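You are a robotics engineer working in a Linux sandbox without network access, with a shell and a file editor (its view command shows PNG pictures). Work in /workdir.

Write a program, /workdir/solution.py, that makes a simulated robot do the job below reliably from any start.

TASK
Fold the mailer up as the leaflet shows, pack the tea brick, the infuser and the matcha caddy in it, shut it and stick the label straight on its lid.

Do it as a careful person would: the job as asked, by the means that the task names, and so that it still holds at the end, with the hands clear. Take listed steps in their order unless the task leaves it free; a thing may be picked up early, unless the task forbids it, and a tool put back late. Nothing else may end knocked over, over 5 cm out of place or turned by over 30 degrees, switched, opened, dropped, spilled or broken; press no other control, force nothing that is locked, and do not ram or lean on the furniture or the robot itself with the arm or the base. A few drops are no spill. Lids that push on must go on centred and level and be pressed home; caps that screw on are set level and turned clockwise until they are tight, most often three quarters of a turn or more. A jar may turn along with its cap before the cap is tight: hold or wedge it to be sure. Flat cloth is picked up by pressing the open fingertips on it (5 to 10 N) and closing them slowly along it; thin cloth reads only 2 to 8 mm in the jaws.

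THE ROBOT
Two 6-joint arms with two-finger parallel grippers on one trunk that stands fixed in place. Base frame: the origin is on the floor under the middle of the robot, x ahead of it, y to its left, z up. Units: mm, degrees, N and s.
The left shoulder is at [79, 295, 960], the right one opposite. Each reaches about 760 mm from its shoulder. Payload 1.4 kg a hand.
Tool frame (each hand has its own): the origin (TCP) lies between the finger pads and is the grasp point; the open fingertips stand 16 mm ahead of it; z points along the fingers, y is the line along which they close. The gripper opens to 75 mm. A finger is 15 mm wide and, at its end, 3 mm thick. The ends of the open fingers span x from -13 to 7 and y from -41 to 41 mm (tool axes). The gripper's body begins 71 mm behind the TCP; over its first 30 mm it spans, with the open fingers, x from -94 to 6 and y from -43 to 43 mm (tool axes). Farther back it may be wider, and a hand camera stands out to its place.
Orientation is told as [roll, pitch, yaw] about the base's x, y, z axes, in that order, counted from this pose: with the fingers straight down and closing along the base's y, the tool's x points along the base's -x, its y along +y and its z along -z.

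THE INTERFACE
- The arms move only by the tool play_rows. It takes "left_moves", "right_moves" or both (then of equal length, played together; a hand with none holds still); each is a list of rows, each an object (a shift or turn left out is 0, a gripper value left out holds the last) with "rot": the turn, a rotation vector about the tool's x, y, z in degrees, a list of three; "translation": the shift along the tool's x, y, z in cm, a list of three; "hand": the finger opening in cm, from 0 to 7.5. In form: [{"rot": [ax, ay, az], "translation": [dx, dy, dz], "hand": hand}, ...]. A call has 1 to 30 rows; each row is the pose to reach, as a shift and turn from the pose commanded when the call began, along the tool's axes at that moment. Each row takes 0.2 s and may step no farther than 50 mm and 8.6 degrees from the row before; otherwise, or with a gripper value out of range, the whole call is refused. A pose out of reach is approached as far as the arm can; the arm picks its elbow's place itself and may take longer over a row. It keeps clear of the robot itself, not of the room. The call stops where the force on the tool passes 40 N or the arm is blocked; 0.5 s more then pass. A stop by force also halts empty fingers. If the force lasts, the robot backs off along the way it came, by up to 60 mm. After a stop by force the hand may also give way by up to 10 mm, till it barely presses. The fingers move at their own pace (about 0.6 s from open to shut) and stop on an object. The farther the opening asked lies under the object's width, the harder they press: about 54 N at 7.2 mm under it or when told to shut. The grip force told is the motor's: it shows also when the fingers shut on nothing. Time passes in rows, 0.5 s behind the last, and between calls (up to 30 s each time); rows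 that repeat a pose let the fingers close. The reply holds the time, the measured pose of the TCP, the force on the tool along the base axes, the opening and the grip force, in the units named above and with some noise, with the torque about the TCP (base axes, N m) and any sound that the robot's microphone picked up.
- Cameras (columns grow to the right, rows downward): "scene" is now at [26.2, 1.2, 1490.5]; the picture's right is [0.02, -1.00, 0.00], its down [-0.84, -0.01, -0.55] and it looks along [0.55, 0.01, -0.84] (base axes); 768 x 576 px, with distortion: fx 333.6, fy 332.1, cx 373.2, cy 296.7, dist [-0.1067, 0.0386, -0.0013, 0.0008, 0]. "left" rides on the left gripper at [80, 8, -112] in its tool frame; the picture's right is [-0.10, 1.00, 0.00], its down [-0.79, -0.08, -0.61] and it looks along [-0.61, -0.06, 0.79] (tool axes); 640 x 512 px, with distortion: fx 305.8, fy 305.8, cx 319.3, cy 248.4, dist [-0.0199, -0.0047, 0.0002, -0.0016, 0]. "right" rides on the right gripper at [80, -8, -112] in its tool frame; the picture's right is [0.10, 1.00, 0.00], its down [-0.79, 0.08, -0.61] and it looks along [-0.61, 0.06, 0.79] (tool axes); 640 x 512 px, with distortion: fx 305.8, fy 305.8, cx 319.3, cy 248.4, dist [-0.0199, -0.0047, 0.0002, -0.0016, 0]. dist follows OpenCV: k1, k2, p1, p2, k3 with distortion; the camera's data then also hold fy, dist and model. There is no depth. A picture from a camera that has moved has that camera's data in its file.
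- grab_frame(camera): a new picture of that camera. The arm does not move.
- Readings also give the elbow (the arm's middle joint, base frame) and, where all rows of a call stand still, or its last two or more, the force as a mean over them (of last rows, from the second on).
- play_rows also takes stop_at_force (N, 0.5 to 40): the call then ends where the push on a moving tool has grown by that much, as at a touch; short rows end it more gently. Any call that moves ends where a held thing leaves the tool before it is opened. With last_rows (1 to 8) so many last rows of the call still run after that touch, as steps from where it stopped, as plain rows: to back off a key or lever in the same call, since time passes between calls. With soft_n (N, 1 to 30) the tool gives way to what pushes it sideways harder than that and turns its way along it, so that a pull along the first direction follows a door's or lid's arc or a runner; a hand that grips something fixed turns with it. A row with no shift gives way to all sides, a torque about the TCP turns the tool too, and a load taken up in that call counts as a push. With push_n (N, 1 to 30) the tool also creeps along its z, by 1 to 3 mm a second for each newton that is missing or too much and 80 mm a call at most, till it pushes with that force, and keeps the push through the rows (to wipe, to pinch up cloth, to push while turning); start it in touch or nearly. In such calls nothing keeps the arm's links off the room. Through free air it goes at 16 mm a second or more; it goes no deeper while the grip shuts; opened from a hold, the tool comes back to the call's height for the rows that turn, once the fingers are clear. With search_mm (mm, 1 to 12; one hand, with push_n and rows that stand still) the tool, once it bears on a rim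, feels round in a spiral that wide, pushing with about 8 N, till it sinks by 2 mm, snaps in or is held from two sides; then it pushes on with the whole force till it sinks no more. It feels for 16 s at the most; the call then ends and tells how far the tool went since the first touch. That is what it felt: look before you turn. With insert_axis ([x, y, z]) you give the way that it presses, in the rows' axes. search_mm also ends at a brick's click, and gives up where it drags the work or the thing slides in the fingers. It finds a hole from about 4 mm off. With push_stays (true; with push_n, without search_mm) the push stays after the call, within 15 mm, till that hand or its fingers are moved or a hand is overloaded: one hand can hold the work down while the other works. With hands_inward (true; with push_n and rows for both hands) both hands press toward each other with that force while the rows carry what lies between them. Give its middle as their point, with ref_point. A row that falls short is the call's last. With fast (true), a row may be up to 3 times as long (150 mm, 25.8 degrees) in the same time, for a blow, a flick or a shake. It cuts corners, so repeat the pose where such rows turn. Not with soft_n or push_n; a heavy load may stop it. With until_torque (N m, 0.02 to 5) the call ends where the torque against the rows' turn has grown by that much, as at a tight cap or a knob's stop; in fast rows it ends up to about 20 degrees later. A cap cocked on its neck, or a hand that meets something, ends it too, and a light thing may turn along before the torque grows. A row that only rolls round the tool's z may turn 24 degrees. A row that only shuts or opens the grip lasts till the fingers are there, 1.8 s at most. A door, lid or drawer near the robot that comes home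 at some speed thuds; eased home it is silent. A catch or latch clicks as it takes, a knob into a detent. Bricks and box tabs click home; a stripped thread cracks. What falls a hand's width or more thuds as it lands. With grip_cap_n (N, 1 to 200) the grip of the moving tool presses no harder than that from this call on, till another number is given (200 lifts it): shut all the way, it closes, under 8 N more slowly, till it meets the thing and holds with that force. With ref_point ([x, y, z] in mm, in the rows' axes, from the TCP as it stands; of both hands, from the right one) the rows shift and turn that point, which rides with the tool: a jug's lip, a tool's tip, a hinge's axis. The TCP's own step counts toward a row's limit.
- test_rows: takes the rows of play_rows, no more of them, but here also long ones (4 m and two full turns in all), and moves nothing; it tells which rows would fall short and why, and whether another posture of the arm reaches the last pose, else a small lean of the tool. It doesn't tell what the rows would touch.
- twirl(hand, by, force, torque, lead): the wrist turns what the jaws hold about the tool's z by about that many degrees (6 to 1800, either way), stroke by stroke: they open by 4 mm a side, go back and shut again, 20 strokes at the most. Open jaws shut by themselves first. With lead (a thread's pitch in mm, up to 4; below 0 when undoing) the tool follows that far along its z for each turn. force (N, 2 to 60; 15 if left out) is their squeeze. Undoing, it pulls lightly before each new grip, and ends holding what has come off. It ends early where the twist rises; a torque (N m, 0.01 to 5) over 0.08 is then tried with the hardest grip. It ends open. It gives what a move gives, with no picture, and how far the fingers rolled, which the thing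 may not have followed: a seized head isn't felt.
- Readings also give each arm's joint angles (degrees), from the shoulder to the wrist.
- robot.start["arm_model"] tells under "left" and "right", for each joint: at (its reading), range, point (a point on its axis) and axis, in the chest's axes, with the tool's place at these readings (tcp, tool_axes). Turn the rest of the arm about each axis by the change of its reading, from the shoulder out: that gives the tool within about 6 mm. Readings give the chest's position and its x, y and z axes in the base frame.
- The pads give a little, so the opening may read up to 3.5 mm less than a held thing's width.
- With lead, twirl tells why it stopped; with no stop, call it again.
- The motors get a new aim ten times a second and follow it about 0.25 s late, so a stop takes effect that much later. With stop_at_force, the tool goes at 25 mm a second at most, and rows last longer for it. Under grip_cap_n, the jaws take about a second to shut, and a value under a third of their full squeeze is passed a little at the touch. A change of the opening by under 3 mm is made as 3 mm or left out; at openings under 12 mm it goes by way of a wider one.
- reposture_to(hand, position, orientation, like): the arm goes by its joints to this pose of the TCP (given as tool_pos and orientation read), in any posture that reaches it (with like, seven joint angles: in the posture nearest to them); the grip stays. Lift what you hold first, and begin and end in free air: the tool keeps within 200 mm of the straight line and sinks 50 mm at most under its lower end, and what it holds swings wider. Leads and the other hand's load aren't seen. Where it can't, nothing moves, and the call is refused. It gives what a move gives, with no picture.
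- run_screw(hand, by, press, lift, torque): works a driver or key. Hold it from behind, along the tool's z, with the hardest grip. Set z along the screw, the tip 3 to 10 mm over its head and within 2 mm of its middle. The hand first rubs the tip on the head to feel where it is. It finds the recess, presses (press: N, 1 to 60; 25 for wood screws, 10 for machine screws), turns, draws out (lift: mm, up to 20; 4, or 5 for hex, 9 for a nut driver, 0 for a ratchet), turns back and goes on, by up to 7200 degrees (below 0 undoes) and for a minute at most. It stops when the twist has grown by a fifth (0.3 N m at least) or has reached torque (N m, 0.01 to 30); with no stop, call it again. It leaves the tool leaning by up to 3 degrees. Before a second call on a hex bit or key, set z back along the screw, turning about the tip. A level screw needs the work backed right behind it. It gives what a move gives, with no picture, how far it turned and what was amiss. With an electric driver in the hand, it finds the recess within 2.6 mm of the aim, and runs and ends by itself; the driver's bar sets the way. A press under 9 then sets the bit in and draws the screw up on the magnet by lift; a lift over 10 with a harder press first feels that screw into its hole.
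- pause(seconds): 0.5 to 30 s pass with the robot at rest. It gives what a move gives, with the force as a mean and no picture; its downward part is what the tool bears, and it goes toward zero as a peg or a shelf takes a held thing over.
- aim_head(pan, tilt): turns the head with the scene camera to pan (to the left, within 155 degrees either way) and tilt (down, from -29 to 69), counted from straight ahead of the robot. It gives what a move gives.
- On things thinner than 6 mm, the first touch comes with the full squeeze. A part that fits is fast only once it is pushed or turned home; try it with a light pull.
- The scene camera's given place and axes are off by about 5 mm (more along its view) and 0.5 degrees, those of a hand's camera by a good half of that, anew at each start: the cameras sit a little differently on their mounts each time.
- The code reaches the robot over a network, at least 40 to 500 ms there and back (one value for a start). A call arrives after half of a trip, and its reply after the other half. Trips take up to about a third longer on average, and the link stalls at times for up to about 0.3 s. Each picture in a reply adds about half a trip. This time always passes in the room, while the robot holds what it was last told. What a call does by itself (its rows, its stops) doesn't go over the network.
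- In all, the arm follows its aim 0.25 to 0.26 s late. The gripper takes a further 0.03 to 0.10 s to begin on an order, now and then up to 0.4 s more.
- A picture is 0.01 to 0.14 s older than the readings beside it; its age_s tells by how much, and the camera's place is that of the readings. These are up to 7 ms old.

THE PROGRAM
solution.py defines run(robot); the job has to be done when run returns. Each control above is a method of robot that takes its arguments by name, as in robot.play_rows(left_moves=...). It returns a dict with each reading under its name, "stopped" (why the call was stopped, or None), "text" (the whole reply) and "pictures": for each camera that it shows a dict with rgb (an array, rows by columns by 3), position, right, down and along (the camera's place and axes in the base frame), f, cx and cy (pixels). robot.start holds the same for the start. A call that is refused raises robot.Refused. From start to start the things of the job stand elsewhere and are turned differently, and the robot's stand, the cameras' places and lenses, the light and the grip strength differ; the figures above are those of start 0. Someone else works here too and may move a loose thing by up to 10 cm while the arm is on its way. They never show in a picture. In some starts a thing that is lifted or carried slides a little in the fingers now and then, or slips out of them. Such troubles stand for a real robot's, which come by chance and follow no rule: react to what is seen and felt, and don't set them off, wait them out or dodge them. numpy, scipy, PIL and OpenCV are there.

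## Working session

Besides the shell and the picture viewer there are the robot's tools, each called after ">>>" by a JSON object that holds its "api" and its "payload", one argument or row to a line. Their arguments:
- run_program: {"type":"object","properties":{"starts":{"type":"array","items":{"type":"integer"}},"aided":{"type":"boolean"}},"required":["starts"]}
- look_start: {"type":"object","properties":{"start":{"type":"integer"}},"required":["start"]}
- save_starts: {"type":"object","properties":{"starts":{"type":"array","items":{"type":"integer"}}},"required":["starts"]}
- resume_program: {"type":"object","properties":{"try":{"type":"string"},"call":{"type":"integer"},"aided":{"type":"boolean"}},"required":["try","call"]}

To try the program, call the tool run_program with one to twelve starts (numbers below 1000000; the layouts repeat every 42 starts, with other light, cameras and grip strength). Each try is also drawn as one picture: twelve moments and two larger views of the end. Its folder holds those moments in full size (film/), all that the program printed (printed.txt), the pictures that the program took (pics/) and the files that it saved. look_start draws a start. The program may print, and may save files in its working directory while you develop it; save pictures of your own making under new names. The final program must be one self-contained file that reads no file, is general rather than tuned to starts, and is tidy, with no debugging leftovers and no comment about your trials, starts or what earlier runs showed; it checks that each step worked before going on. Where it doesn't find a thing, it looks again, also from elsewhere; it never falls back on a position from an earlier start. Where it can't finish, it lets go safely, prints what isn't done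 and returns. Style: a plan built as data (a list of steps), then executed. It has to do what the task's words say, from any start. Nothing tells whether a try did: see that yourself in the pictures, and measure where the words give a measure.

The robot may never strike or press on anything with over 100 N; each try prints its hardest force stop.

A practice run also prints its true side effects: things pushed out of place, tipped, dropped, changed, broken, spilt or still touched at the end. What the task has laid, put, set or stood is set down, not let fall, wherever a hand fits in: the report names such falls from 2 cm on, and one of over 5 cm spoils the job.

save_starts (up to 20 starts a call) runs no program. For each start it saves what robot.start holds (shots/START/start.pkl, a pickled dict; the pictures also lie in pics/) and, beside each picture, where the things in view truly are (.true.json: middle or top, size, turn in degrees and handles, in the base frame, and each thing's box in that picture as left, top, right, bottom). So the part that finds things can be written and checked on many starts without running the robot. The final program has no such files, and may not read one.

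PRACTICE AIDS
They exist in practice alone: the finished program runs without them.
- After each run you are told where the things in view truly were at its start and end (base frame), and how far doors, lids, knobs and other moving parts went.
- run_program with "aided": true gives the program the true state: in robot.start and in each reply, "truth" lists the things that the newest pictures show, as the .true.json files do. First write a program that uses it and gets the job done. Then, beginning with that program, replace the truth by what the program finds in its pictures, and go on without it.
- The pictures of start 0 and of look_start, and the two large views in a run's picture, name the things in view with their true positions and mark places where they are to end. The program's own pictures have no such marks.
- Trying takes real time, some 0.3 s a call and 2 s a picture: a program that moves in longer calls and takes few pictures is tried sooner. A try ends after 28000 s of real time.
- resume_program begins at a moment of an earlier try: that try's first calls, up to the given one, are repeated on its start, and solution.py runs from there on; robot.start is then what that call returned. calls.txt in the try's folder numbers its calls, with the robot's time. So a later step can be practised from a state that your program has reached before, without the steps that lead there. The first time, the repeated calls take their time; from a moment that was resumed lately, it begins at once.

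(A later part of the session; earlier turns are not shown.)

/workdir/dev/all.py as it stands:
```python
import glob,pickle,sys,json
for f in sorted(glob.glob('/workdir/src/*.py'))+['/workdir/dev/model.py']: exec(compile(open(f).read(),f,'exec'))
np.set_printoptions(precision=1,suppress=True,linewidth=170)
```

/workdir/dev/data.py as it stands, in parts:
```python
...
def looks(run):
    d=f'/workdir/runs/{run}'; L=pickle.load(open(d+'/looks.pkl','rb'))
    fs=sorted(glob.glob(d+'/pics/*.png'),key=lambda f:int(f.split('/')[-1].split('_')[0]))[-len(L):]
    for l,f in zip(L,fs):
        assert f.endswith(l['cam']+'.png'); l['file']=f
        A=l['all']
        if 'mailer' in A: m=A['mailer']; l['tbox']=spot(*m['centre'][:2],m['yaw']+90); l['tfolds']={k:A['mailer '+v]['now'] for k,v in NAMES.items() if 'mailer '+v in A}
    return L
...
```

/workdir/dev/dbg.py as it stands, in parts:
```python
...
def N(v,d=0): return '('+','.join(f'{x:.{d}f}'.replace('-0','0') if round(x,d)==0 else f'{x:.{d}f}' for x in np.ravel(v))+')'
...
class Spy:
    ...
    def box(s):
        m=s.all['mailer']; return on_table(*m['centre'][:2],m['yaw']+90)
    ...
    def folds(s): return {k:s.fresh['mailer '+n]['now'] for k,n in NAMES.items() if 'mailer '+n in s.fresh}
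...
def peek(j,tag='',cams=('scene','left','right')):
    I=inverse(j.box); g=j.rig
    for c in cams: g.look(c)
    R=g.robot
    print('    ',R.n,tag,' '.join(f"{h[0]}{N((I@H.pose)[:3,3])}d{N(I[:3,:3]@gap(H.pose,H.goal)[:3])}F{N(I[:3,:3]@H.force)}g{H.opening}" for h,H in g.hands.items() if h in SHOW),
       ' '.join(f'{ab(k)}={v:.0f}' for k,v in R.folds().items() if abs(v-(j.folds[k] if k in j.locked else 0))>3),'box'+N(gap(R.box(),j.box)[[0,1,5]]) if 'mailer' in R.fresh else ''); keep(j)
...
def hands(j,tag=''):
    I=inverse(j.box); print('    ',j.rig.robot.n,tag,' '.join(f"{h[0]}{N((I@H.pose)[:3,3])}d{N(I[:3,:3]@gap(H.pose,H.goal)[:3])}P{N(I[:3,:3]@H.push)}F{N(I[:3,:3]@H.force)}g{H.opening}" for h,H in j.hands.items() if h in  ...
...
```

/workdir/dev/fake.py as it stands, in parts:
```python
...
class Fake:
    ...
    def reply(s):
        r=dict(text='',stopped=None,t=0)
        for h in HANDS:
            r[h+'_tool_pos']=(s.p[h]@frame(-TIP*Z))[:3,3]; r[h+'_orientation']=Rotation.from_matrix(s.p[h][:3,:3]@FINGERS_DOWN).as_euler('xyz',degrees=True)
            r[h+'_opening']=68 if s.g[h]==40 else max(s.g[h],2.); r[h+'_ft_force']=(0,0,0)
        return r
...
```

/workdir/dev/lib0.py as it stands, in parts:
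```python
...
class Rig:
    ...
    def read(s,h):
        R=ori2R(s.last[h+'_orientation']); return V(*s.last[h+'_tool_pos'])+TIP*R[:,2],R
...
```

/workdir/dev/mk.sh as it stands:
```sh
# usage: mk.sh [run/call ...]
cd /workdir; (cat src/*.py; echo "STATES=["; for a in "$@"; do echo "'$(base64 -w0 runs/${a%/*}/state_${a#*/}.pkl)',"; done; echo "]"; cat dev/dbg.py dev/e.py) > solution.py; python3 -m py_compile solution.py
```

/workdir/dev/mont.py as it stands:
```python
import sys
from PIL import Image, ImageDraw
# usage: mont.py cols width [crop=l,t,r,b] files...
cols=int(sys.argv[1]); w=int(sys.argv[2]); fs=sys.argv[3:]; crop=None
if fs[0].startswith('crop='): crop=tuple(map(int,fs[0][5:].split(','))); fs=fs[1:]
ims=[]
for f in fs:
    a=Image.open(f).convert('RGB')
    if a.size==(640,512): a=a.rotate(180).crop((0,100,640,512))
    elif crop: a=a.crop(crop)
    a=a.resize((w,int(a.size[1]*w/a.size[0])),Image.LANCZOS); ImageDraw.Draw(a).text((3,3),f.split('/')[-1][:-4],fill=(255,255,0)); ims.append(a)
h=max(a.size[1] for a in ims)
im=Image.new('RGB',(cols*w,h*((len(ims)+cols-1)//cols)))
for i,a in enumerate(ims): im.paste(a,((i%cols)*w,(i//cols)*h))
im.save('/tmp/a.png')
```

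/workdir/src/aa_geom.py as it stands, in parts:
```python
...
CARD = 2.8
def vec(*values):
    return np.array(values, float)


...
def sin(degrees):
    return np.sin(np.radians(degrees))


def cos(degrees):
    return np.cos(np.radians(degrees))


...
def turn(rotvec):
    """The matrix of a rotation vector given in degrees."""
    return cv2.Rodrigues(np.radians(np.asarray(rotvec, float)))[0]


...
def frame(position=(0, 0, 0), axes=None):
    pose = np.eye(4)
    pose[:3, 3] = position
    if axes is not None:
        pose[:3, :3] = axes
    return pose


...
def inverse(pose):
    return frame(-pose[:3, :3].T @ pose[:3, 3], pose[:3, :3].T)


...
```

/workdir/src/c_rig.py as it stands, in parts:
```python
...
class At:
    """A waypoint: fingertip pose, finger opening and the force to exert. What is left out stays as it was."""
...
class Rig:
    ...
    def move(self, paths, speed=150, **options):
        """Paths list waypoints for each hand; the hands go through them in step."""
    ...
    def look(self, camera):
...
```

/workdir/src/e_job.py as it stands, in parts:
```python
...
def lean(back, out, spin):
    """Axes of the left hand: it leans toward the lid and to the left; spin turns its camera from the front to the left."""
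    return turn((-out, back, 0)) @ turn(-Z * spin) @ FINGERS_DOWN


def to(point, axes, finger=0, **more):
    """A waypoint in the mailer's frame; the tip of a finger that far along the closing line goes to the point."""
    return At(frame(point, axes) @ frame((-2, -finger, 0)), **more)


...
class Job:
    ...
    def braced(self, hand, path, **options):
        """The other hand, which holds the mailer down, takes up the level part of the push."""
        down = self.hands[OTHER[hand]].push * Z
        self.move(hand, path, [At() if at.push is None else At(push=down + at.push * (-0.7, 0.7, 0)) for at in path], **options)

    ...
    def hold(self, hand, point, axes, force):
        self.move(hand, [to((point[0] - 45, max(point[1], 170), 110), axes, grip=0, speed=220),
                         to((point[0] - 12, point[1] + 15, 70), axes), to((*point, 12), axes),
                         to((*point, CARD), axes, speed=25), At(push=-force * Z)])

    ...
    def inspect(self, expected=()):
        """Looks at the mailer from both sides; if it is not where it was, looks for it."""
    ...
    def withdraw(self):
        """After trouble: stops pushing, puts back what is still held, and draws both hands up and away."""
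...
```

```bash
cd /workdir && for r in 046 047 048 049 050 051 052; do echo "== $r"; grep -h "tab" runs/${r}_start1/log.txt | cut -c1-130 | tail -8; done; grep -n "def tab" -A4 runs/053_start1/solution.py | cut -c1-250;  python3 - <<'EOF'
exec(open('/workdir/dev/data.py').read())
L=looks('084_start9')
os.system('python3 /workdir/dev/mont.py 2 760 '+' '.join(l['file'] for l in L if l['n'] in (141,144,149,152)))
EOF
```

```text
== 046
== 047
== 048
183 (6, 12) [91.0, 87.8, 89.7, 81.2, 99.2] tab [87.   1.6] hand [-6.5 89.3  2.3] [-0.8  0.3 11.8] 9.5 2.0
185 (14, 0) [91.4, 87.8, 89.7, 81.2, 99.2] tab [87.   1.6] hand [-2.8 88.5  8.9] [ 0.  -1.4 -5.7] 9.5 2.1
187 (22, -2) [91.4, 87.9, 89.7, 81.1, 99.3] tab [87.   1.6] hand [-4.1 87.8 17.6] [ 0.5 -1.  -7.3] 9.5 2.3
189 (28, -2) [91.4, 88.0, 89.7, 81.0, 99.4] tab [87.   1.6] hand [-4.5 87.9 24.6] [-0.3 -1.2 -6.5] 9.5 2.6
191 (34, -2) [91.4, 88.1, 89.7, 80.9, 99.4] tab [86.9  1.6] hand [-5.1 87.8 29.8] [-0.5  1.2 -6.6] 9.5 3.3
193 (40, -2) [91.4, 88.2, 89.7, 80.9, 99.5] tab [87.   1.6] hand [-5.2 88.3 35.3] [ 1.  -0.6 -7.1] 9.5 2.7
195 (46, -2) [91.4, 88.3, 89.7, 80.9, 99.5] tab [87.   1.6] hand [-5.5 88.1 40.9] [ 0.3 -0.6 -8.1] 9.7 3.3
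197 (52, -2) [91.4, 88.4, 89.7, 80.8, 99.5] tab [86.9  1.6] hand [-5.7 88.5 46.3] [ 0.1 -0.2 -7.7] 9.7 3.1
== 049
142 pressed [90.3, 82.7, 49.6, 44.7, 74.9] tab [73.5 60.5] hand [-8.2 86.6 57.6] [-1.6  1.  13.9] 0.0 37.9
144 done [90.4, 83.0, 48.7, 39.0, 65.5] tab [80.  74.7] hand [-16.  100.1  90.3] [ 0.9 -2.9  0.2] 0.0 37.5
170 pinched [90.4, np.float64(82.43390568461649), 90.0, 68.3, 111.8] tab [-87.1   3. ] hand [  1.5 -87.6  25.7] [ 3.1  5.4 -2.3] 8
172 loose [90.2, np.float64(82.43390568461649), 90.1, 67.0, 112.5] tab [-86.5   3.1] hand [  2.1 -87.2  25.8] [ 2.3  3.2 -1.6] 9.4
174 slid [90.2, np.float64(82.43390568461649), 90.0, 68.5, 111.4] tab [-86.9   3. ] hand [ -3.5 -88.1   4.4] [-0.   1.3  6.6] 9.4 
176 free [90.3, np.float64(82.43390568461649), 50.3, 39.0, 67.4] tab [-77.2  72.6] hand [-12.1 -91.6  69.9] [ 1.  -0.2 -2. ] 0.0 3
178 pressed [90.2, np.float64(82.43390568461649), 51.2, 44.4, 75.0] tab [-72.   60.2] hand [ -8.6 -88.6  57.9] [-2.5 -1.8 15.6] 0.
180 done [90.3, np.float64(82.9946874847424), 50.1, 38.5, 65.8] tab [-78.3  74.5] hand [ -15.1 -100.1   90.6] [ 2.2  4.8 -1. ] 0.0
== 050
138 loose [91.4, 76.4, 90.0, 69.0, 110.6] tab [86.6  2.9] hand [-6.9 85.3 28.7] [ 5.3 -7.4 -7.8] 9.9 8.9
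140 slid [91.3, 77.7, 89.7, 78.9, 101.5] tab [87.   1.8] hand [-7.3 85.6 17.9] [-3.2  1.3 14. ] 10.0 9.5
== 051
134 loose [91.6, 82.7, 90.2, 64.5, 114.8] tab [86.5  3.4] hand [-8.9 89.5 26.3] [ 0.6 -2.6 -4.9] 9.7 2.9
136 slid [90.4, 82.7, 90.1, 67.3, 112.6] tab [86.9  3.1] hand [-13.7  89.6   3.7] [ 0.4 -2.1  7.6] 9.7 3.4
141 loose [89.4, 90.9, 90.1, 66.5, 113.4] tab [87.   3.2] hand [-13.1  91.9  32.6] [ 0.6 -1.7 -3.7] 9.9 4.1
143 slid [89.2, 90.6, 90.2, 66.0, 113.8] tab [86.9  3.2] hand [-27.4 103.5   2.9] [-6.   3.  14.6] 9.4 1.9
146 free [85.1, 79.0, 90.4, 61.6, 118.1] tab [87.   3.7] hand [-18.3  91.3  71.1] [ 1.8 -1.1 -1.4] 8.3 53.4
148 pressed [85.1, 73.2, 90.4, 62.5, 117.2] tab [87.   3.6] hand [-28.7 105.8  29.7] [-1.3  0.7  6.4] 8.3 54.0
150 done [85.0, 78.5, 90.4, 61.4, 118.2] tab [86.9  3.7] hand [-17.6 102.4  88. ] [ 2.8 -3.2 -1.9] 8.3 53.7
== 052
140 loose [90.0, 81.3, 90.5, 58.3, 121.1] tab [86.9  4. ] hand [-6.  89.2 29.7] [ 2.8 -4.2  0.3] 8.3 27.1
142 slid [89.9, 81.3, 90.5, 59.6, 119.9] tab [86.9  3.9] hand [-9.6 89.3 23.3] [-5.6  2.2 21.8] 8.3 26.5
861:def tab(j,tag,h='left'):
862-    f=folds_now(j.rig,(h,)); H=j.hands[h]; keep(j,None); I=inverse(j.box)
863-    print(j.rig.robot.n,tag,[round(float(f[k]),1) for k in ('front','back',h+' outer',h+' top',h+' inner')],'tab',carry(panel_pose(h+' inner',f),(0,211*SIDE[h],1.4))[1:],'hand',(I@H.pose)[:3,3],I[:3,:3]@H.force,H.opening,j.rig.reply[h+'_gripper_f
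864-def _sight(s):
865-    s.folds=folds_now(s.rig,('left','right'),tag='sight'); s.box=s.rig.robot.box()
```

View /tmp/a.png

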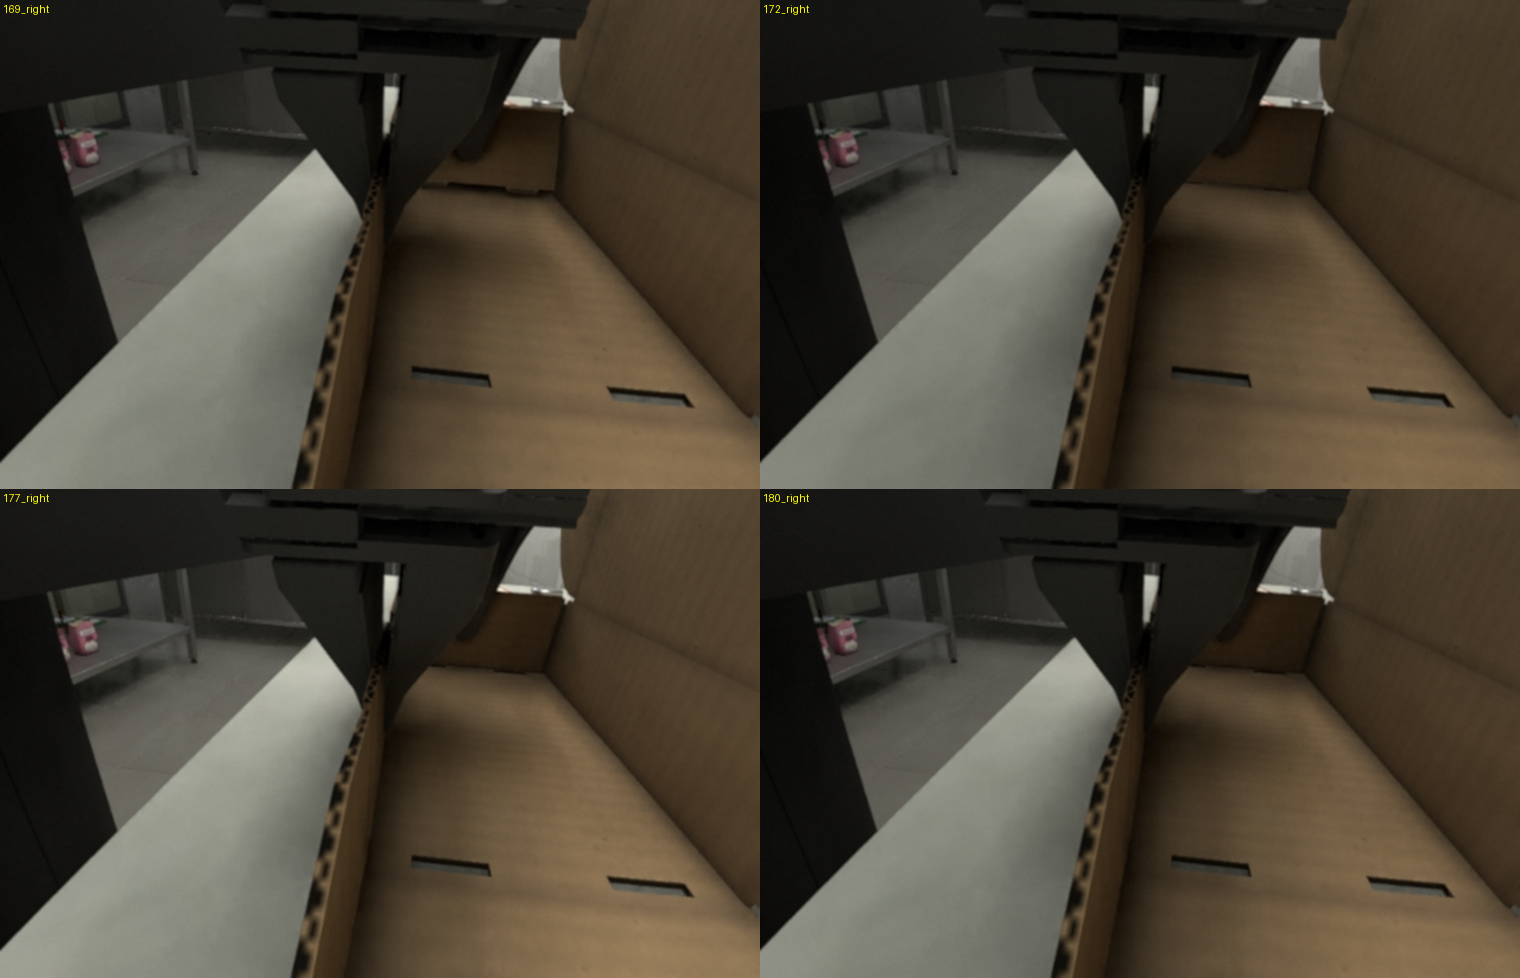

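```bash
cd /workdir && cat > dev/e.py <<'EOF'
def go(j):
    R=j.rig.robot; arm=j.hands['left']; SHOW.discard('right')
    if R.n>100:
        T=lean(0,0,0)@turn(Y*-28)
        j.move('left',[At(grip=0,rows=9)],grip_cap_n=20); peek(j,'sq',['right']); print(j.rig.reply['left_gripper_force'])
        for cap,z in ((8,18),(12,12),(16,6)):
            j.move('left',[to((-6,89,z),T,push=-(cap+3)*Z,rows=5),At(rows=2)],grip_cap_n=cap); peek(j,cap,['right']); print(j.rig.reply['left_gripper_force'])
        return
    j.inspect({'front':0}); j.hold("right", (0, 50), lean(-3, 35, 90), 20)
    def arc(angle, radius, back, force, down=0, **more):
        return to((-55.5 - radius * cos(angle), 30, radius * sin(angle)), lean(back, 20, 90), -17.5,
                  push=force * vec(cos(angle), 0, -sin(angle))-down*Z, **more)
    for back in (-20,-10):
        j.move('left',[arc(50,90,back,0,grip=35),arc(10,59,back,0),arc(0,58,back,0,speed=20),arc(0,58,back,0,6)]); peek(j,'down',['right'])
        j.braced('left',[arc(0,54,back,10,6,rows=4)]); peek(j,'fwd',['right'])
        for a in (8,18,30):
            j.braced('left',[arc(a,54,back,8,-2,rows=4)]); peek(j,a,['right'])
        j.braced('left',[arc(20,70,back,0,rows=4)]); peek(j,'off',['right'])
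EOF
sh dev/mk.sh 080_start3/46 084_start9/141
```

```text
(no output)
```

>>> {"api": "resume_program", "payload": {
  "try": "080_start3",
  "call": 46,
  "aided": true
}}

```text
start 3: the program ran to its end; ended at 95 s after 29 calls; force stops 0; side effects: to box is still touched; picture: runs/085_start3/film.png
truly, at the start (base frame, mm): mailer middle [284.0, -55.0, 741.0], turned -71.0 degrees; tea brick middle [408.0, 300.0, 755.0], turned 76.0 degrees; mailer inside top [288.0, -54.0, 743.0], turned -71.0 degrees; infuser middle [328.0, 322.0, 757.0], turned 72.0 degrees; matcha caddy middle [482.0, 267.0, 757.0], turned 72.0 degrees; label middle [299.0, -394.0, 815.0], turned -84.0 degrees; mailer right outer wall middle [324.0, -169.0, 741.0], turned to -0.0 degrees (shut 90.0, open 0.0); mailer right wall top middle [334.0, -198.0, 741.0], turned to 0.0 degrees (shut 90.0, open 0.0); mailer right back ear middle [399.0, -136.0, 741.0], turned to 0.0 degrees (shut 90.0, open 0.0); mailer right front ear middle [245.0, -190.0, 741.0], turned to -0.0 degrees (shut 90.0, open 0.0); mailer back wall middle [363.0, -27.0, 741.0], turned to -0.0 degrees (shut 90.0, open 0.0); mailer front wall middle [206.0, -82.0, 741.0], turned to 0.0 degrees (shut 90.0, open 0.0); mailer right inner wall middle [344.0, -227.0, 741.0], turned to 0.0 degrees (shut 90.0, open 0.0); mailer right lid wing middle [474.0, -97.0, 741.0], turned to 0.0 degrees (shut 90.0, open 0.0); mailer lid middle [439.0, -1.0, 741.0], turned to -0.0 degrees (shut 90.0, open 0.0); mailer left outer wall middle [244.0, 59.0, 741.0], turned to -0.0 degrees (shut 90.0, open 0.0)
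truly, at the end (base frame, mm): mailer middle [372.0, -31.0, 741.0], turned -70.0 degrees; tea brick middle [408.0, 300.0, 755.0], turned 76.0 degrees; mailer inside top [375.0, -29.0, 743.0], turned -70.0 degrees; infuser middle [328.0, 322.0, 757.0], turned 72.0 degrees; matcha caddy middle [482.0, 267.0, 757.0], turned 72.0 degrees; mailer front wall middle [294.0, -58.0, 742.0], turned to 1.1 degrees (shut 90.0, open 0.0); mailer right outer wall middle [412.0, -145.0, 742.0], turned to 0.2 degrees (shut 90.0, open 0.0); mailer right wall top middle [423.0, -174.0, 742.0], turned to -0.0 degrees (shut 90.0, open 0.0); mailer left front ear middle [256.0, 49.0, 742.0], turned to 0.2 degrees (shut 90.0, open 0.0); mailer right front ear middle [333.0, -166.0, 742.0], turned to 0.0 degrees (shut 90.0, open 0.0); mailer right back ear middle [487.0, -111.0, 742.0], turned to 0.2 degrees (shut 90.0, open 0.0); mailer back wall middle [450.0, -3.0, 742.0], turned to 0.1 degrees (shut 90.0, open 0.0); mailer right inner wall middle [433.0, -202.0, 742.0], turned to -0.0 degrees (shut 90.0, open 0.0); mailer left outer wall middle [331.0, 83.0, 742.0], turned to 0.5 degrees (shut 90.0, open 0.0); mailer left wall top middle [321.0, 112.0, 742.0], turned to -0.0 degrees (shut 90.0, open 0.0); mailer right lid wing middle [562.0, -71.0, 742.0], turned to 0.1 degrees (shut 90.0, open 0.0)
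truly, parts that move: mailer right outer wall turns from 90 (shut) to 0 (open) degrees: -0 at the start, -0 to 0.3 on the way, 0.2 at the end; mailer right wall top turns from 90 (shut) to 0 (open) degrees: 0 at the start, 0 to 0 on the way, -0 at the end; mailer right back ear turns from 90 (shut) to 0 (open) degrees: 0 at the start, 0 to 0.2 on the way, 0.2 at the end; mailer right front ear turns from 90 (shut) to 0 (open) degrees: -0 at the start, -0 to -0 on the way, 0 at the end; mailer back wall turns from 90 (shut) to 0 (open) degrees: -0 at the start, -0 to 0.2 on the way, 0.1 at the end; mailer front wall turns from 90 (shut) to 0 (open) degrees: 0 at the start, 0 to 3.8 on the way, 1.1 at the end; mailer right inner wall turns from 90 (shut) to 0 (open) degrees: 0 at the start, 0 to 0 on the way, -0 at the end; mailer right lid wing turns from 90 (shut) to 0 (open) degrees: 0 at the start, 0 to 0.1 on the way, 0.1 at the end
```

>>> {"api": "resume_program", "payload": {
  "try": "084_start9",
  "call": 141,
  "aided": true
}}

```text
start 9: the program ran to its end; ended at 251 s after 8 calls; force stops 0; side effects: to box front is still touched; to box left side is still touched; to box left inner is still touched; picture: runs/086_start9/film.png
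truly, at the start (base frame, mm): mailer middle [401.0, 38.0, 741.0], turned -87.0 degrees; tea brick middle [457.0, 336.0, 755.0], turned -79.0 degrees; mailer inside top [405.0, 38.0, 743.0], turned -87.0 degrees; infuser middle [538.0, 350.0, 757.0], turned -83.0 degrees; matcha caddy middle [376.0, 334.0, 757.0], turned -83.0 degrees; label middle [418.0, -314.0, 815.0], turned -117.0 degrees; mailer right front ear middle [326.0, -81.0, 741.0], turned to -0.0 degrees (shut 90.0, open 0.0); mailer front wall middle [318.0, 33.0, 741.0], turned to 0.0 degrees (shut 90.0, open 0.0); mailer right outer wall middle [408.0, -83.0, 741.0], turned to -0.0 degrees (shut 90.0, open 0.0); mailer right wall top middle [410.0, -114.0, 741.0], turned to 0.0 degrees (shut 90.0, open 0.0); mailer right inner wall middle [411.0, -144.0, 741.0], turned to 0.0 degrees (shut 90.0, open 0.0); mailer left front ear middle [313.0, 147.0, 741.0], turned to -0.0 degrees (shut 90.0, open 0.0); mailer left inner wall middle [390.0, 220.0, 741.0], turned to 0.0 degrees (shut 90.0, open 0.0); mailer left wall top middle [392.0, 189.0, 741.0], turned to 0.0 degrees (shut 90.0, open 0.0); mailer right back ear middle [489.0, -72.0, 741.0], turned to 0.0 degrees (shut 90.0, open 0.0); mailer left outer wall middle [394.0, 158.0, 741.0], turned to -0.0 degrees (shut 90.0, open 0.0)
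truly, at the end (base frame, mm): mailer middle [401.0, -32.0, 741.0], turned -89.0 degrees; tea brick middle [457.0, 336.0, 755.0], turned -79.0 degrees; mailer inside top [405.0, -32.0, 743.0], turned -89.0 degrees; infuser middle [538.0, 350.0, 757.0], turned -83.0 degrees; matcha caddy middle [376.0, 334.0, 757.0], turned -83.0 degrees; label middle [418.0, -314.0, 815.0], turned -117.0 degrees; mailer left inner wall middle [399.0, 47.0, 771.0], turned to 70.2 degrees (shut 90.0, open 0.0); mailer left outer wall middle [399.0, 62.0, 769.0], turned to 89.1 degrees (shut 90.0, open 0.0); mailer left front ear middle [367.0, 57.0, 768.0], turned to 89.4 degrees (shut 90.0, open 0.0); mailer left wall top middle [399.0, 59.0, 796.0], turned to 91.7 degrees (shut 90.0, open 0.0); mailer front wall middle [345.0, -33.0, 769.0], turned to 89.3 degrees (shut 90.0, open 0.0); mailer left back ear middle [432.0, 59.0, 769.0], turned to 89.7 degrees (shut 90.0, open 0.0); mailer right front ear middle [347.0, -148.0, 768.0], turned to -2.6 degrees (shut 90.0, open 0.0); mailer right outer wall middle [404.0, -153.0, 742.0], turned to 0.2 degrees (shut 90.0, open 0.0); mailer left lid wing middle [459.0, 71.0, 851.0], turned to 7.5 degrees (shut 90.0, open 0.0); mailer back wall middle [458.0, -31.0, 769.0], turned to 86.4 degrees (shut 90.0, open 0.0)
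truly, parts that move: mailer right front ear turns from 90 (shut) to 0 (open) degrees: -0 at the start, -2.7 to -0 on the way, -2.6 at the end; mailer front wall turns from 90 (shut) to 0 (open) degrees: 0 at the start, 0 to 89.5 on the way, 89.3 at the end; mailer right outer wall turns from 90 (shut) to 0 (open) degrees: -0 at the start, -0 to 0.3 on the way, 0.2 at the end; mailer right wall top turns from 90 (shut) to 0 (open) degrees: 0 at the start, 0 to 1.3 on the way, 1.2 at the end; mailer right inner wall turns from 90 (shut) to 0 (open) degrees: 0 at the start, 0 to 0 on the way, 0 at the end; mailer left front ear turns from 90 (shut) to 0 (open) degrees: -0 at the start, -2.7 to 153.4 on the way, 89.4 at the end; mailer left inner wall turns from 90 (shut) to 0 (open) degrees: 0 at the start, 0 to 71.5 on the way, 70.2 at the end; mailer left wall top turns from 90 (shut) to 0 (open) degrees: 0 at the start, 0 to 98.1 on the way, 91.7 at the end
```

```bash
cd /workdir; cat runs/085*/log.txt runs/086*/log.txt| cut -c1-200
```

```text
  50 sight (79,86,84) (374,-30,22) d(5,1,0) f=0 
     53 down l(-99,31,8)d(-2,1,2)F(-1,-1,11)g34.8  box(-5,-1,0)
     55 fwd l(-90,32,9)d(4,2,2)F(-10,0,10)g35.5  box(-4,-1,-1)
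     57 8 l(-56,36,24)d(37,6,10)F(0,0,-3)g34.9  box(-3,-1,-2)
     59 18 l(-55,36,32)d(36,7,9)F(0,1,-2)g34.9  box(-3,-1,-2)
     61 30 l(-55,38,37)d(31,9,4)F(0,-1,-3)g34.9  box(-3,-1,-2)
     63 off l(-102,29,31)d(3,0,0)F(1,3,1)g34.9  box(-3,-1,-2)
     65 down l(-99,30,4)d(-2,2,1)F(0,-1,10)g34.9  box(-3,-1,-2)
     67 fwd l(-87,30,5)d(5,2,2)F(-9,0,9)g35.5  box(-3,-1,-2)
     69 8 l(-87,30,10)d(5,1,-1)F(-7,2,-5)g35.5 f=4 box(-3,-1,-2)
     71 18 l(-59,36,22)d(31,8,2)F(-2,1,-6)g34.9  box(-2,-1,-2)
     73 30 l(-53,36,32)d(33,7,2)F(0,2,-2)g34.9  box(-2,-1,-2)
     75 off l(-102,30,27)d(2,1,-1)F(0,-4,-1)g34.9  box(-2,-1,-2)
[75] t=95 END
     143 sq l(-6,84,24)d(2,-1,2)F(-2,0,4)g20.7 f=89 b=86 lfe=90 lbe=90 lo=90 lt=90 li=72 lw=8 box(-2,-1,-1)
16.8
     145 8 l(-9,83,20)d(-5,-6,1)F(-1,-1,17)g20.7 f=89 b=86 lfe=90 lbe=90 lo=90 lt=91 li=71 lw=8 box(-2,-1,-1)
9.8
     147 12 l(-11,83,17)d(-6,-6,4)F(-3,-1,22)g20.9 f=89 b=86 lfe=90 lbe=90 lo=89 lt=92 li=70 lw=8 box(-2,-1,-1)
10.0
     149 16 l(-15,86,11)d(-10,-3,4)F(-5,2,27)g20.7 f=89 b=86 lfe=89 lbe=90 lo=89 lt=92 li=70 lw=8 box(-2,-1,-1)
14.2
[149] t=250 END
```

```bash
cd /workdir && cat > dev/e.py <<'EOF'
def go(j):
    R=j.rig.robot; arm=j.hands['left']; SHOW.discard('right')
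    if R.n>100:
        T=lean(0,0,0)@turn(Y*-28)
        j.move('left',[to((-6,87,21),T,grip=0,push=0,rows=9)]); peek(j,'sq',['right']); print(j.rig.reply['left_gripper_force'])
        for cap,z in ((8,16),(12,11),(16,6)):
            j.move('left',[to((-4,89,z),T,push=-(cap+3)*Z,rows=5),At(rows=2)],grip_cap_n=cap); peek(j,cap,['right']); print(j.rig.reply['left_gripper_force'])
        return
    j.inspect(); off=j.box@inverse(R.box())
    def f(k): j.rig.look('left'); j.rig.look('right'); return f"{R.folds().get(k,-99):.0f}"
    def one(out,cap,force,bias=-1.5,v=30):
        def rolled(angle, opening, **more):
            return to((-38, v, CARD), turn(Y * (angle + bias)) @ lean(0, out, 90), opening / 2, **more)
        start = rolled(0, 75, speed=20); o=[]
        j.move("left", [At(frame(30 * Z) @ start.pose, 75, speed=220), At(frame(10 * Z) @ start.pose), start, At(push=-force * Z)]); o.append(N(arm.force))
        j.move("left", [rolled(0, 69, grip=50, rows=6)], grip_cap_n=cap); w=arm.opening; o.append(w)
        for a,n in ((12,3),(24,3)):
            j.move("left", [rolled(a, w-a*a/300, rows=n)]); o+=[arm.opening,f('front')]
        j.move("left", [rolled(0,w,rows=3),At(grip=75,rows=3),At(push=0),At(frame(30 * Z) @ start.pose)],grip_cap_n=200); o.append(f('front')); j.box=off@R.box()
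        j.move("left", [to((-70,v,20),lean(0,15,90),grip=60),to((-70,v,2),lean(0,15,90),push=-10*Z),At(rows=15),At(push=0),At(frame(30 * Z) @ start.pose)]); o.append(f('front')); j.box=off@R.box()
        print((out,cap,force,bias),*o)
    for a in ((15,14,22),(0,14,22),(35,14,22),(15,14,22,-4)):
        try: one(*a)
        except Trouble as e: print(a,e); j.withdraw(); j.inspect()
EOF
sh dev/mk.sh 080_start3/46 084_start9/141
```

```text
(no output)
```

>>> {"api": "resume_program", "payload": {
  "try": "080_start3",
  "call": 46,
  "aided": true
}}

```text
start 3: the program ran to its end; ended at 144 s after 60 calls; force stops 0; side effects: none; picture: runs/087_start3/film.png
truly, at the start (base frame, mm): mailer middle [284.0, -55.0, 741.0], turned -71.0 degrees; tea brick middle [408.0, 300.0, 755.0], turned 76.0 degrees; mailer inside top [288.0, -54.0, 743.0], turned -71.0 degrees; infuser middle [328.0, 322.0, 757.0], turned 72.0 degrees; matcha caddy middle [482.0, 267.0, 757.0], turned 72.0 degrees; label middle [299.0, -394.0, 815.0], turned -84.0 degrees; mailer right outer wall middle [324.0, -169.0, 741.0], turned to -0.0 degrees (shut 90.0, open 0.0); mailer right wall top middle [334.0, -198.0, 741.0], turned to 0.0 degrees (shut 90.0, open 0.0); mailer right back ear middle [399.0, -136.0, 741.0], turned to 0.0 degrees (shut 90.0, open 0.0); mailer right front ear middle [245.0, -190.0, 741.0], turned to -0.0 degrees (shut 90.0, open 0.0); mailer back wall middle [363.0, -27.0, 741.0], turned to -0.0 degrees (shut 90.0, open 0.0); mailer front wall middle [206.0, -82.0, 741.0], turned to 0.0 degrees (shut 90.0, open 0.0); mailer right inner wall middle [344.0, -227.0, 741.0], turned to 0.0 degrees (shut 90.0, open 0.0); mailer right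 lid wing middle [474.0, -97.0, 741.0], turned to 0.0 degrees (shut 90.0, open 0.0); mailer lid middle [439.0, -1.0, 741.0], turned to -0.0 degrees (shut 90.0, open 0.0); mailer left outer wall middle [244.0, 59.0, 741.0], turned to -0.0 degrees (shut 90.0, open 0.0)
truly, at the end (base frame, mm): mailer middle [395.0, -21.0, 742.0], turned -72.0 degrees; tea brick middle [408.0, 300.0, 755.0], turned 76.0 degrees; mailer inside top [399.0, -20.0, 743.0], turned -72.0 degrees; matcha caddy middle [482.0, 267.0, 757.0], turned 72.0 degrees; label middle [299.0, -394.0, 815.0], turned -84.0 degrees; mailer front wall middle [316.0, -46.0, 745.0], turned to 7.4 degrees (shut 90.0, open 0.0); mailer left front ear middle [283.0, 63.0, 745.0], turned to 0.1 degrees (shut 90.0, open 0.0); mailer left outer wall middle [358.0, 94.0, 742.0], turned to 0.8 degrees (shut 90.0, open 0.0); mailer left wall top middle [349.0, 124.0, 742.0], turned to -0.0 degrees (shut 90.0, open 0.0); mailer right front ear middle [352.0, -155.0, 745.0], turned to 0.0 degrees (shut 90.0, open 0.0); mailer right inner wall middle [450.0, -195.0, 742.0], turned to -0.0 degrees (shut 90.0, open 0.0); mailer right wall top middle [441.0, -166.0, 742.0], turned to -0.0 degrees (shut 90.0, open 0.0); mailer back wall middle [474.0, 4.0, 742.0], turned to -0.1 degrees (shut 90.0, open 0.0); mailer left inner wall middle [340.0, 152.0, 743.0], turned to -0.0 degrees (shut 90.0, open 0.0); mailer right outer wall middle [432.0, -136.0, 742.0], turned to 0.5 degrees (shut 90.0, open 0.0); mailer left back ear middle [438.0, 112.0, 742.0], turned to 0.3 degrees (shut 90.0, open 0.0)
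truly, parts that move: mailer right outer wall turns from 90 (shut) to 0 (open) degrees: -0 at the start, -0 to 0.6 on the way, 0.5 at the end; mailer right wall top turns from 90 (shut) to 0 (open) degrees: 0 at the start, 0 to 0 on the way, -0 at the end; mailer right back ear turns from 90 (shut) to 0 (open) degrees: 0 at the start, 0 to 0 on the way, 0 at the end; mailer right front ear turns from 90 (shut) to 0 (open) degrees: -0 at the start, -0 to -0 on the way, 0 at the end; mailer back wall turns from 90 (shut) to 0 (open) degrees: -0 at the start, -0.3 to -0 on the way, -0.1 at the end; mailer front wall turns from 90 (shut) to 0 (open) degrees: 0 at the start, 0 to 37.2 on the way, 7.4 at the end; mailer right inner wall turns from 90 (shut) to 0 (open) degrees: 0 at the start, 0 to 0 on the way, -0 at the end; mailer right lid wing turns from 90 (shut) to 0 (open) degrees: 0 at the start, 0 to 0 on the way, 0 at the end
```

>>> {"api": "resume_program", "payload": {
  "try": "084_start9",
  "call": 141,
  "aided": true
}}

```text
start 9: the program ran to its end; ended at 250 s after 8 calls; force stops 0; side effects: to box front is still touched; to box left side is still touched; to box left inner is still touched; picture: runs/088_start9/film.png
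truly, at the start (base frame, mm): mailer middle [401.0, 38.0, 741.0], turned -87.0 degrees; tea brick middle [457.0, 336.0, 755.0], turned -79.0 degrees; mailer inside top [405.0, 38.0, 743.0], turned -87.0 degrees; infuser middle [538.0, 350.0, 757.0], turned -83.0 degrees; matcha caddy middle [376.0, 334.0, 757.0], turned -83.0 degrees; label middle [418.0, -314.0, 815.0], turned -117.0 degrees; mailer right front ear middle [326.0, -81.0, 741.0], turned to -0.0 degrees (shut 90.0, open 0.0); mailer front wall middle [318.0, 33.0, 741.0], turned to 0.0 degrees (shut 90.0, open 0.0); mailer right outer wall middle [408.0, -83.0, 741.0], turned to -0.0 degrees (shut 90.0, open 0.0); mailer right wall top middle [410.0, -114.0, 741.0], turned to 0.0 degrees (shut 90.0, open 0.0); mailer right inner wall middle [411.0, -144.0, 741.0], turned to 0.0 degrees (shut 90.0, open 0.0); mailer left front ear middle [313.0, 147.0, 741.0], turned to -0.0 degrees (shut 90.0, open 0.0); mailer left inner wall middle [390.0, 220.0, 741.0], turned to 0.0 degrees (shut 90.0, open 0.0); mailer left wall top middle [392.0, 189.0, 741.0], turned to 0.0 degrees (shut 90.0, open 0.0); mailer right back ear middle [489.0, -72.0, 741.0], turned to 0.0 degrees (shut 90.0, open 0.0); mailer left outer wall middle [394.0, 158.0, 741.0], turned to -0.0 degrees (shut 90.0, open 0.0)
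truly, at the end (base frame, mm): mailer middle [401.0, -32.0, 741.0], turned -89.0 degrees; tea brick middle [457.0, 336.0, 755.0], turned -79.0 degrees; mailer inside top [405.0, -32.0, 743.0], turned -89.0 degrees; infuser middle [538.0, 350.0, 757.0], turned -83.0 degrees; label middle [418.0, -314.0, 815.0], turned -117.0 degrees; mailer left outer wall middle [399.0, 61.0, 769.0], turned to 89.9 degrees (shut 90.0, open 0.0); mailer left inner wall middle [399.0, 55.0, 770.0], turned to 99.0 degrees (shut 90.0, open 0.0); mailer left front ear middle [368.0, 57.0, 768.0], turned to 89.5 degrees (shut 90.0, open 0.0); mailer left wall top middle [399.0, 58.0, 797.0], turned to 81.4 degrees (shut 90.0, open 0.0); mailer front wall middle [345.0, -34.0, 769.0], turned to 89.3 degrees (shut 90.0, open 0.0); mailer left back ear middle [431.0, 58.0, 768.0], turned to 89.5 degrees (shut 90.0, open 0.0); mailer right front ear middle [347.0, -148.0, 768.0], turned to -2.6 degrees (shut 90.0, open 0.0); mailer right outer wall middle [404.0, -153.0, 742.0], turned to 0.2 degrees (shut 90.0, open 0.0); mailer left lid wing middle [456.0, 71.0, 852.0], turned to 7.5 degrees (shut 90.0, open 0.0); mailer back wall middle [458.0, -31.0, 769.0], turned to 88.0 degrees (shut 90.0, open 0.0); mailer right wall top middle [405.0, -184.0, 742.0], turned to 1.2 degrees (shut 90.0, open 0.0)
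truly, parts that move: mailer right front ear turns from 90 (shut) to 0 (open) degrees: -0 at the start, -2.6 to -0 on the way, -2.6 at the end; mailer front wall turns from 90 (shut) to 0 (open) degrees: 0 at the start, 0 to 89.4 on the way, 89.3 at the end; mailer right outer wall turns from 90 (shut) to 0 (open) degrees: -0 at the start, -0 to 0.2 on the way, 0.2 at the end; mailer right wall top turns from 90 (shut) to 0 (open) degrees: 0 at the start, 0 to 1.2 on the way, 1.2 at the end; mailer right inner wall turns from 90 (shut) to 0 (open) degrees: 0 at the start, 0 to 0 on the way, 0 at the end; mailer left front ear turns from 90 (shut) to 0 (open) degrees: -0 at the start, -0 to 89.8 on the way, 89.5 at the end; mailer left inner wall turns from 90 (shut) to 0 (open) degrees: 0 at the start, 0 to 110.8 on the way, 99 at the end; mailer left wall top turns from 90 (shut) to 0 (open) degrees: 0 at the start, 0 to 98.1 on the way, 81.4 at the end
```

```bash
cd /workdir; cat runs/087*/log.txt runs/088*/log.txt| cut -c1-200
```

```text
  50 sight (79,90,83) (374,-30,22) d(5,1,0)  
(15, 14, 22, -1.5) (-1,0,25) 67.8 66.5 14 64.2 29 8 6
(0, 14, 22, -1.5) (0,1,23) 69.3 68.4 20 63.6 36 10 7
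(35, 14, 22, -1.5) (-2,0,24) 69.5 68.0 21 65.8 37 11 7
(15, 14, 22, -4) (1,2,24) 61.5 60.4 19 56.9 33 8 7
[106] t=144 END
     143 sq l(-5,88,25)d(-1,1,3)F(-7,4,3)g8.6 f=89 b=86 lfe=90 lbe=90 lo=90 lt=69 li=111 lw=8 box(-2,-1,-1)
49.2
   NOTE 144 ['heard: click, click']
     145 8 l(-9,88,20)d(-6,-1,3)F(-2,1,17)g9.1 f=89 b=88 lfe=90 lbe=90 lo=90 lt=81 li=100 lw=8 box(-2,-1,-1)
11.9
     147 12 l(-10,89,10)d(-8,0,-2)F(-1,0,17)g9.3 f=89 b=88 lfe=90 lbe=90 lo=90 lt=81 li=99 lw=8 box(-2,-1,-1)
12.0
     149 16 l(-13,90,4)d(-10,1,-3)F(-1,-2,22)g9.3 f=89 b=88 lfe=90 lbe=90 lo=90 lt=81 li=99 lw=8 box(-2,-1,-1)
14.7
[149] t=250 END
```

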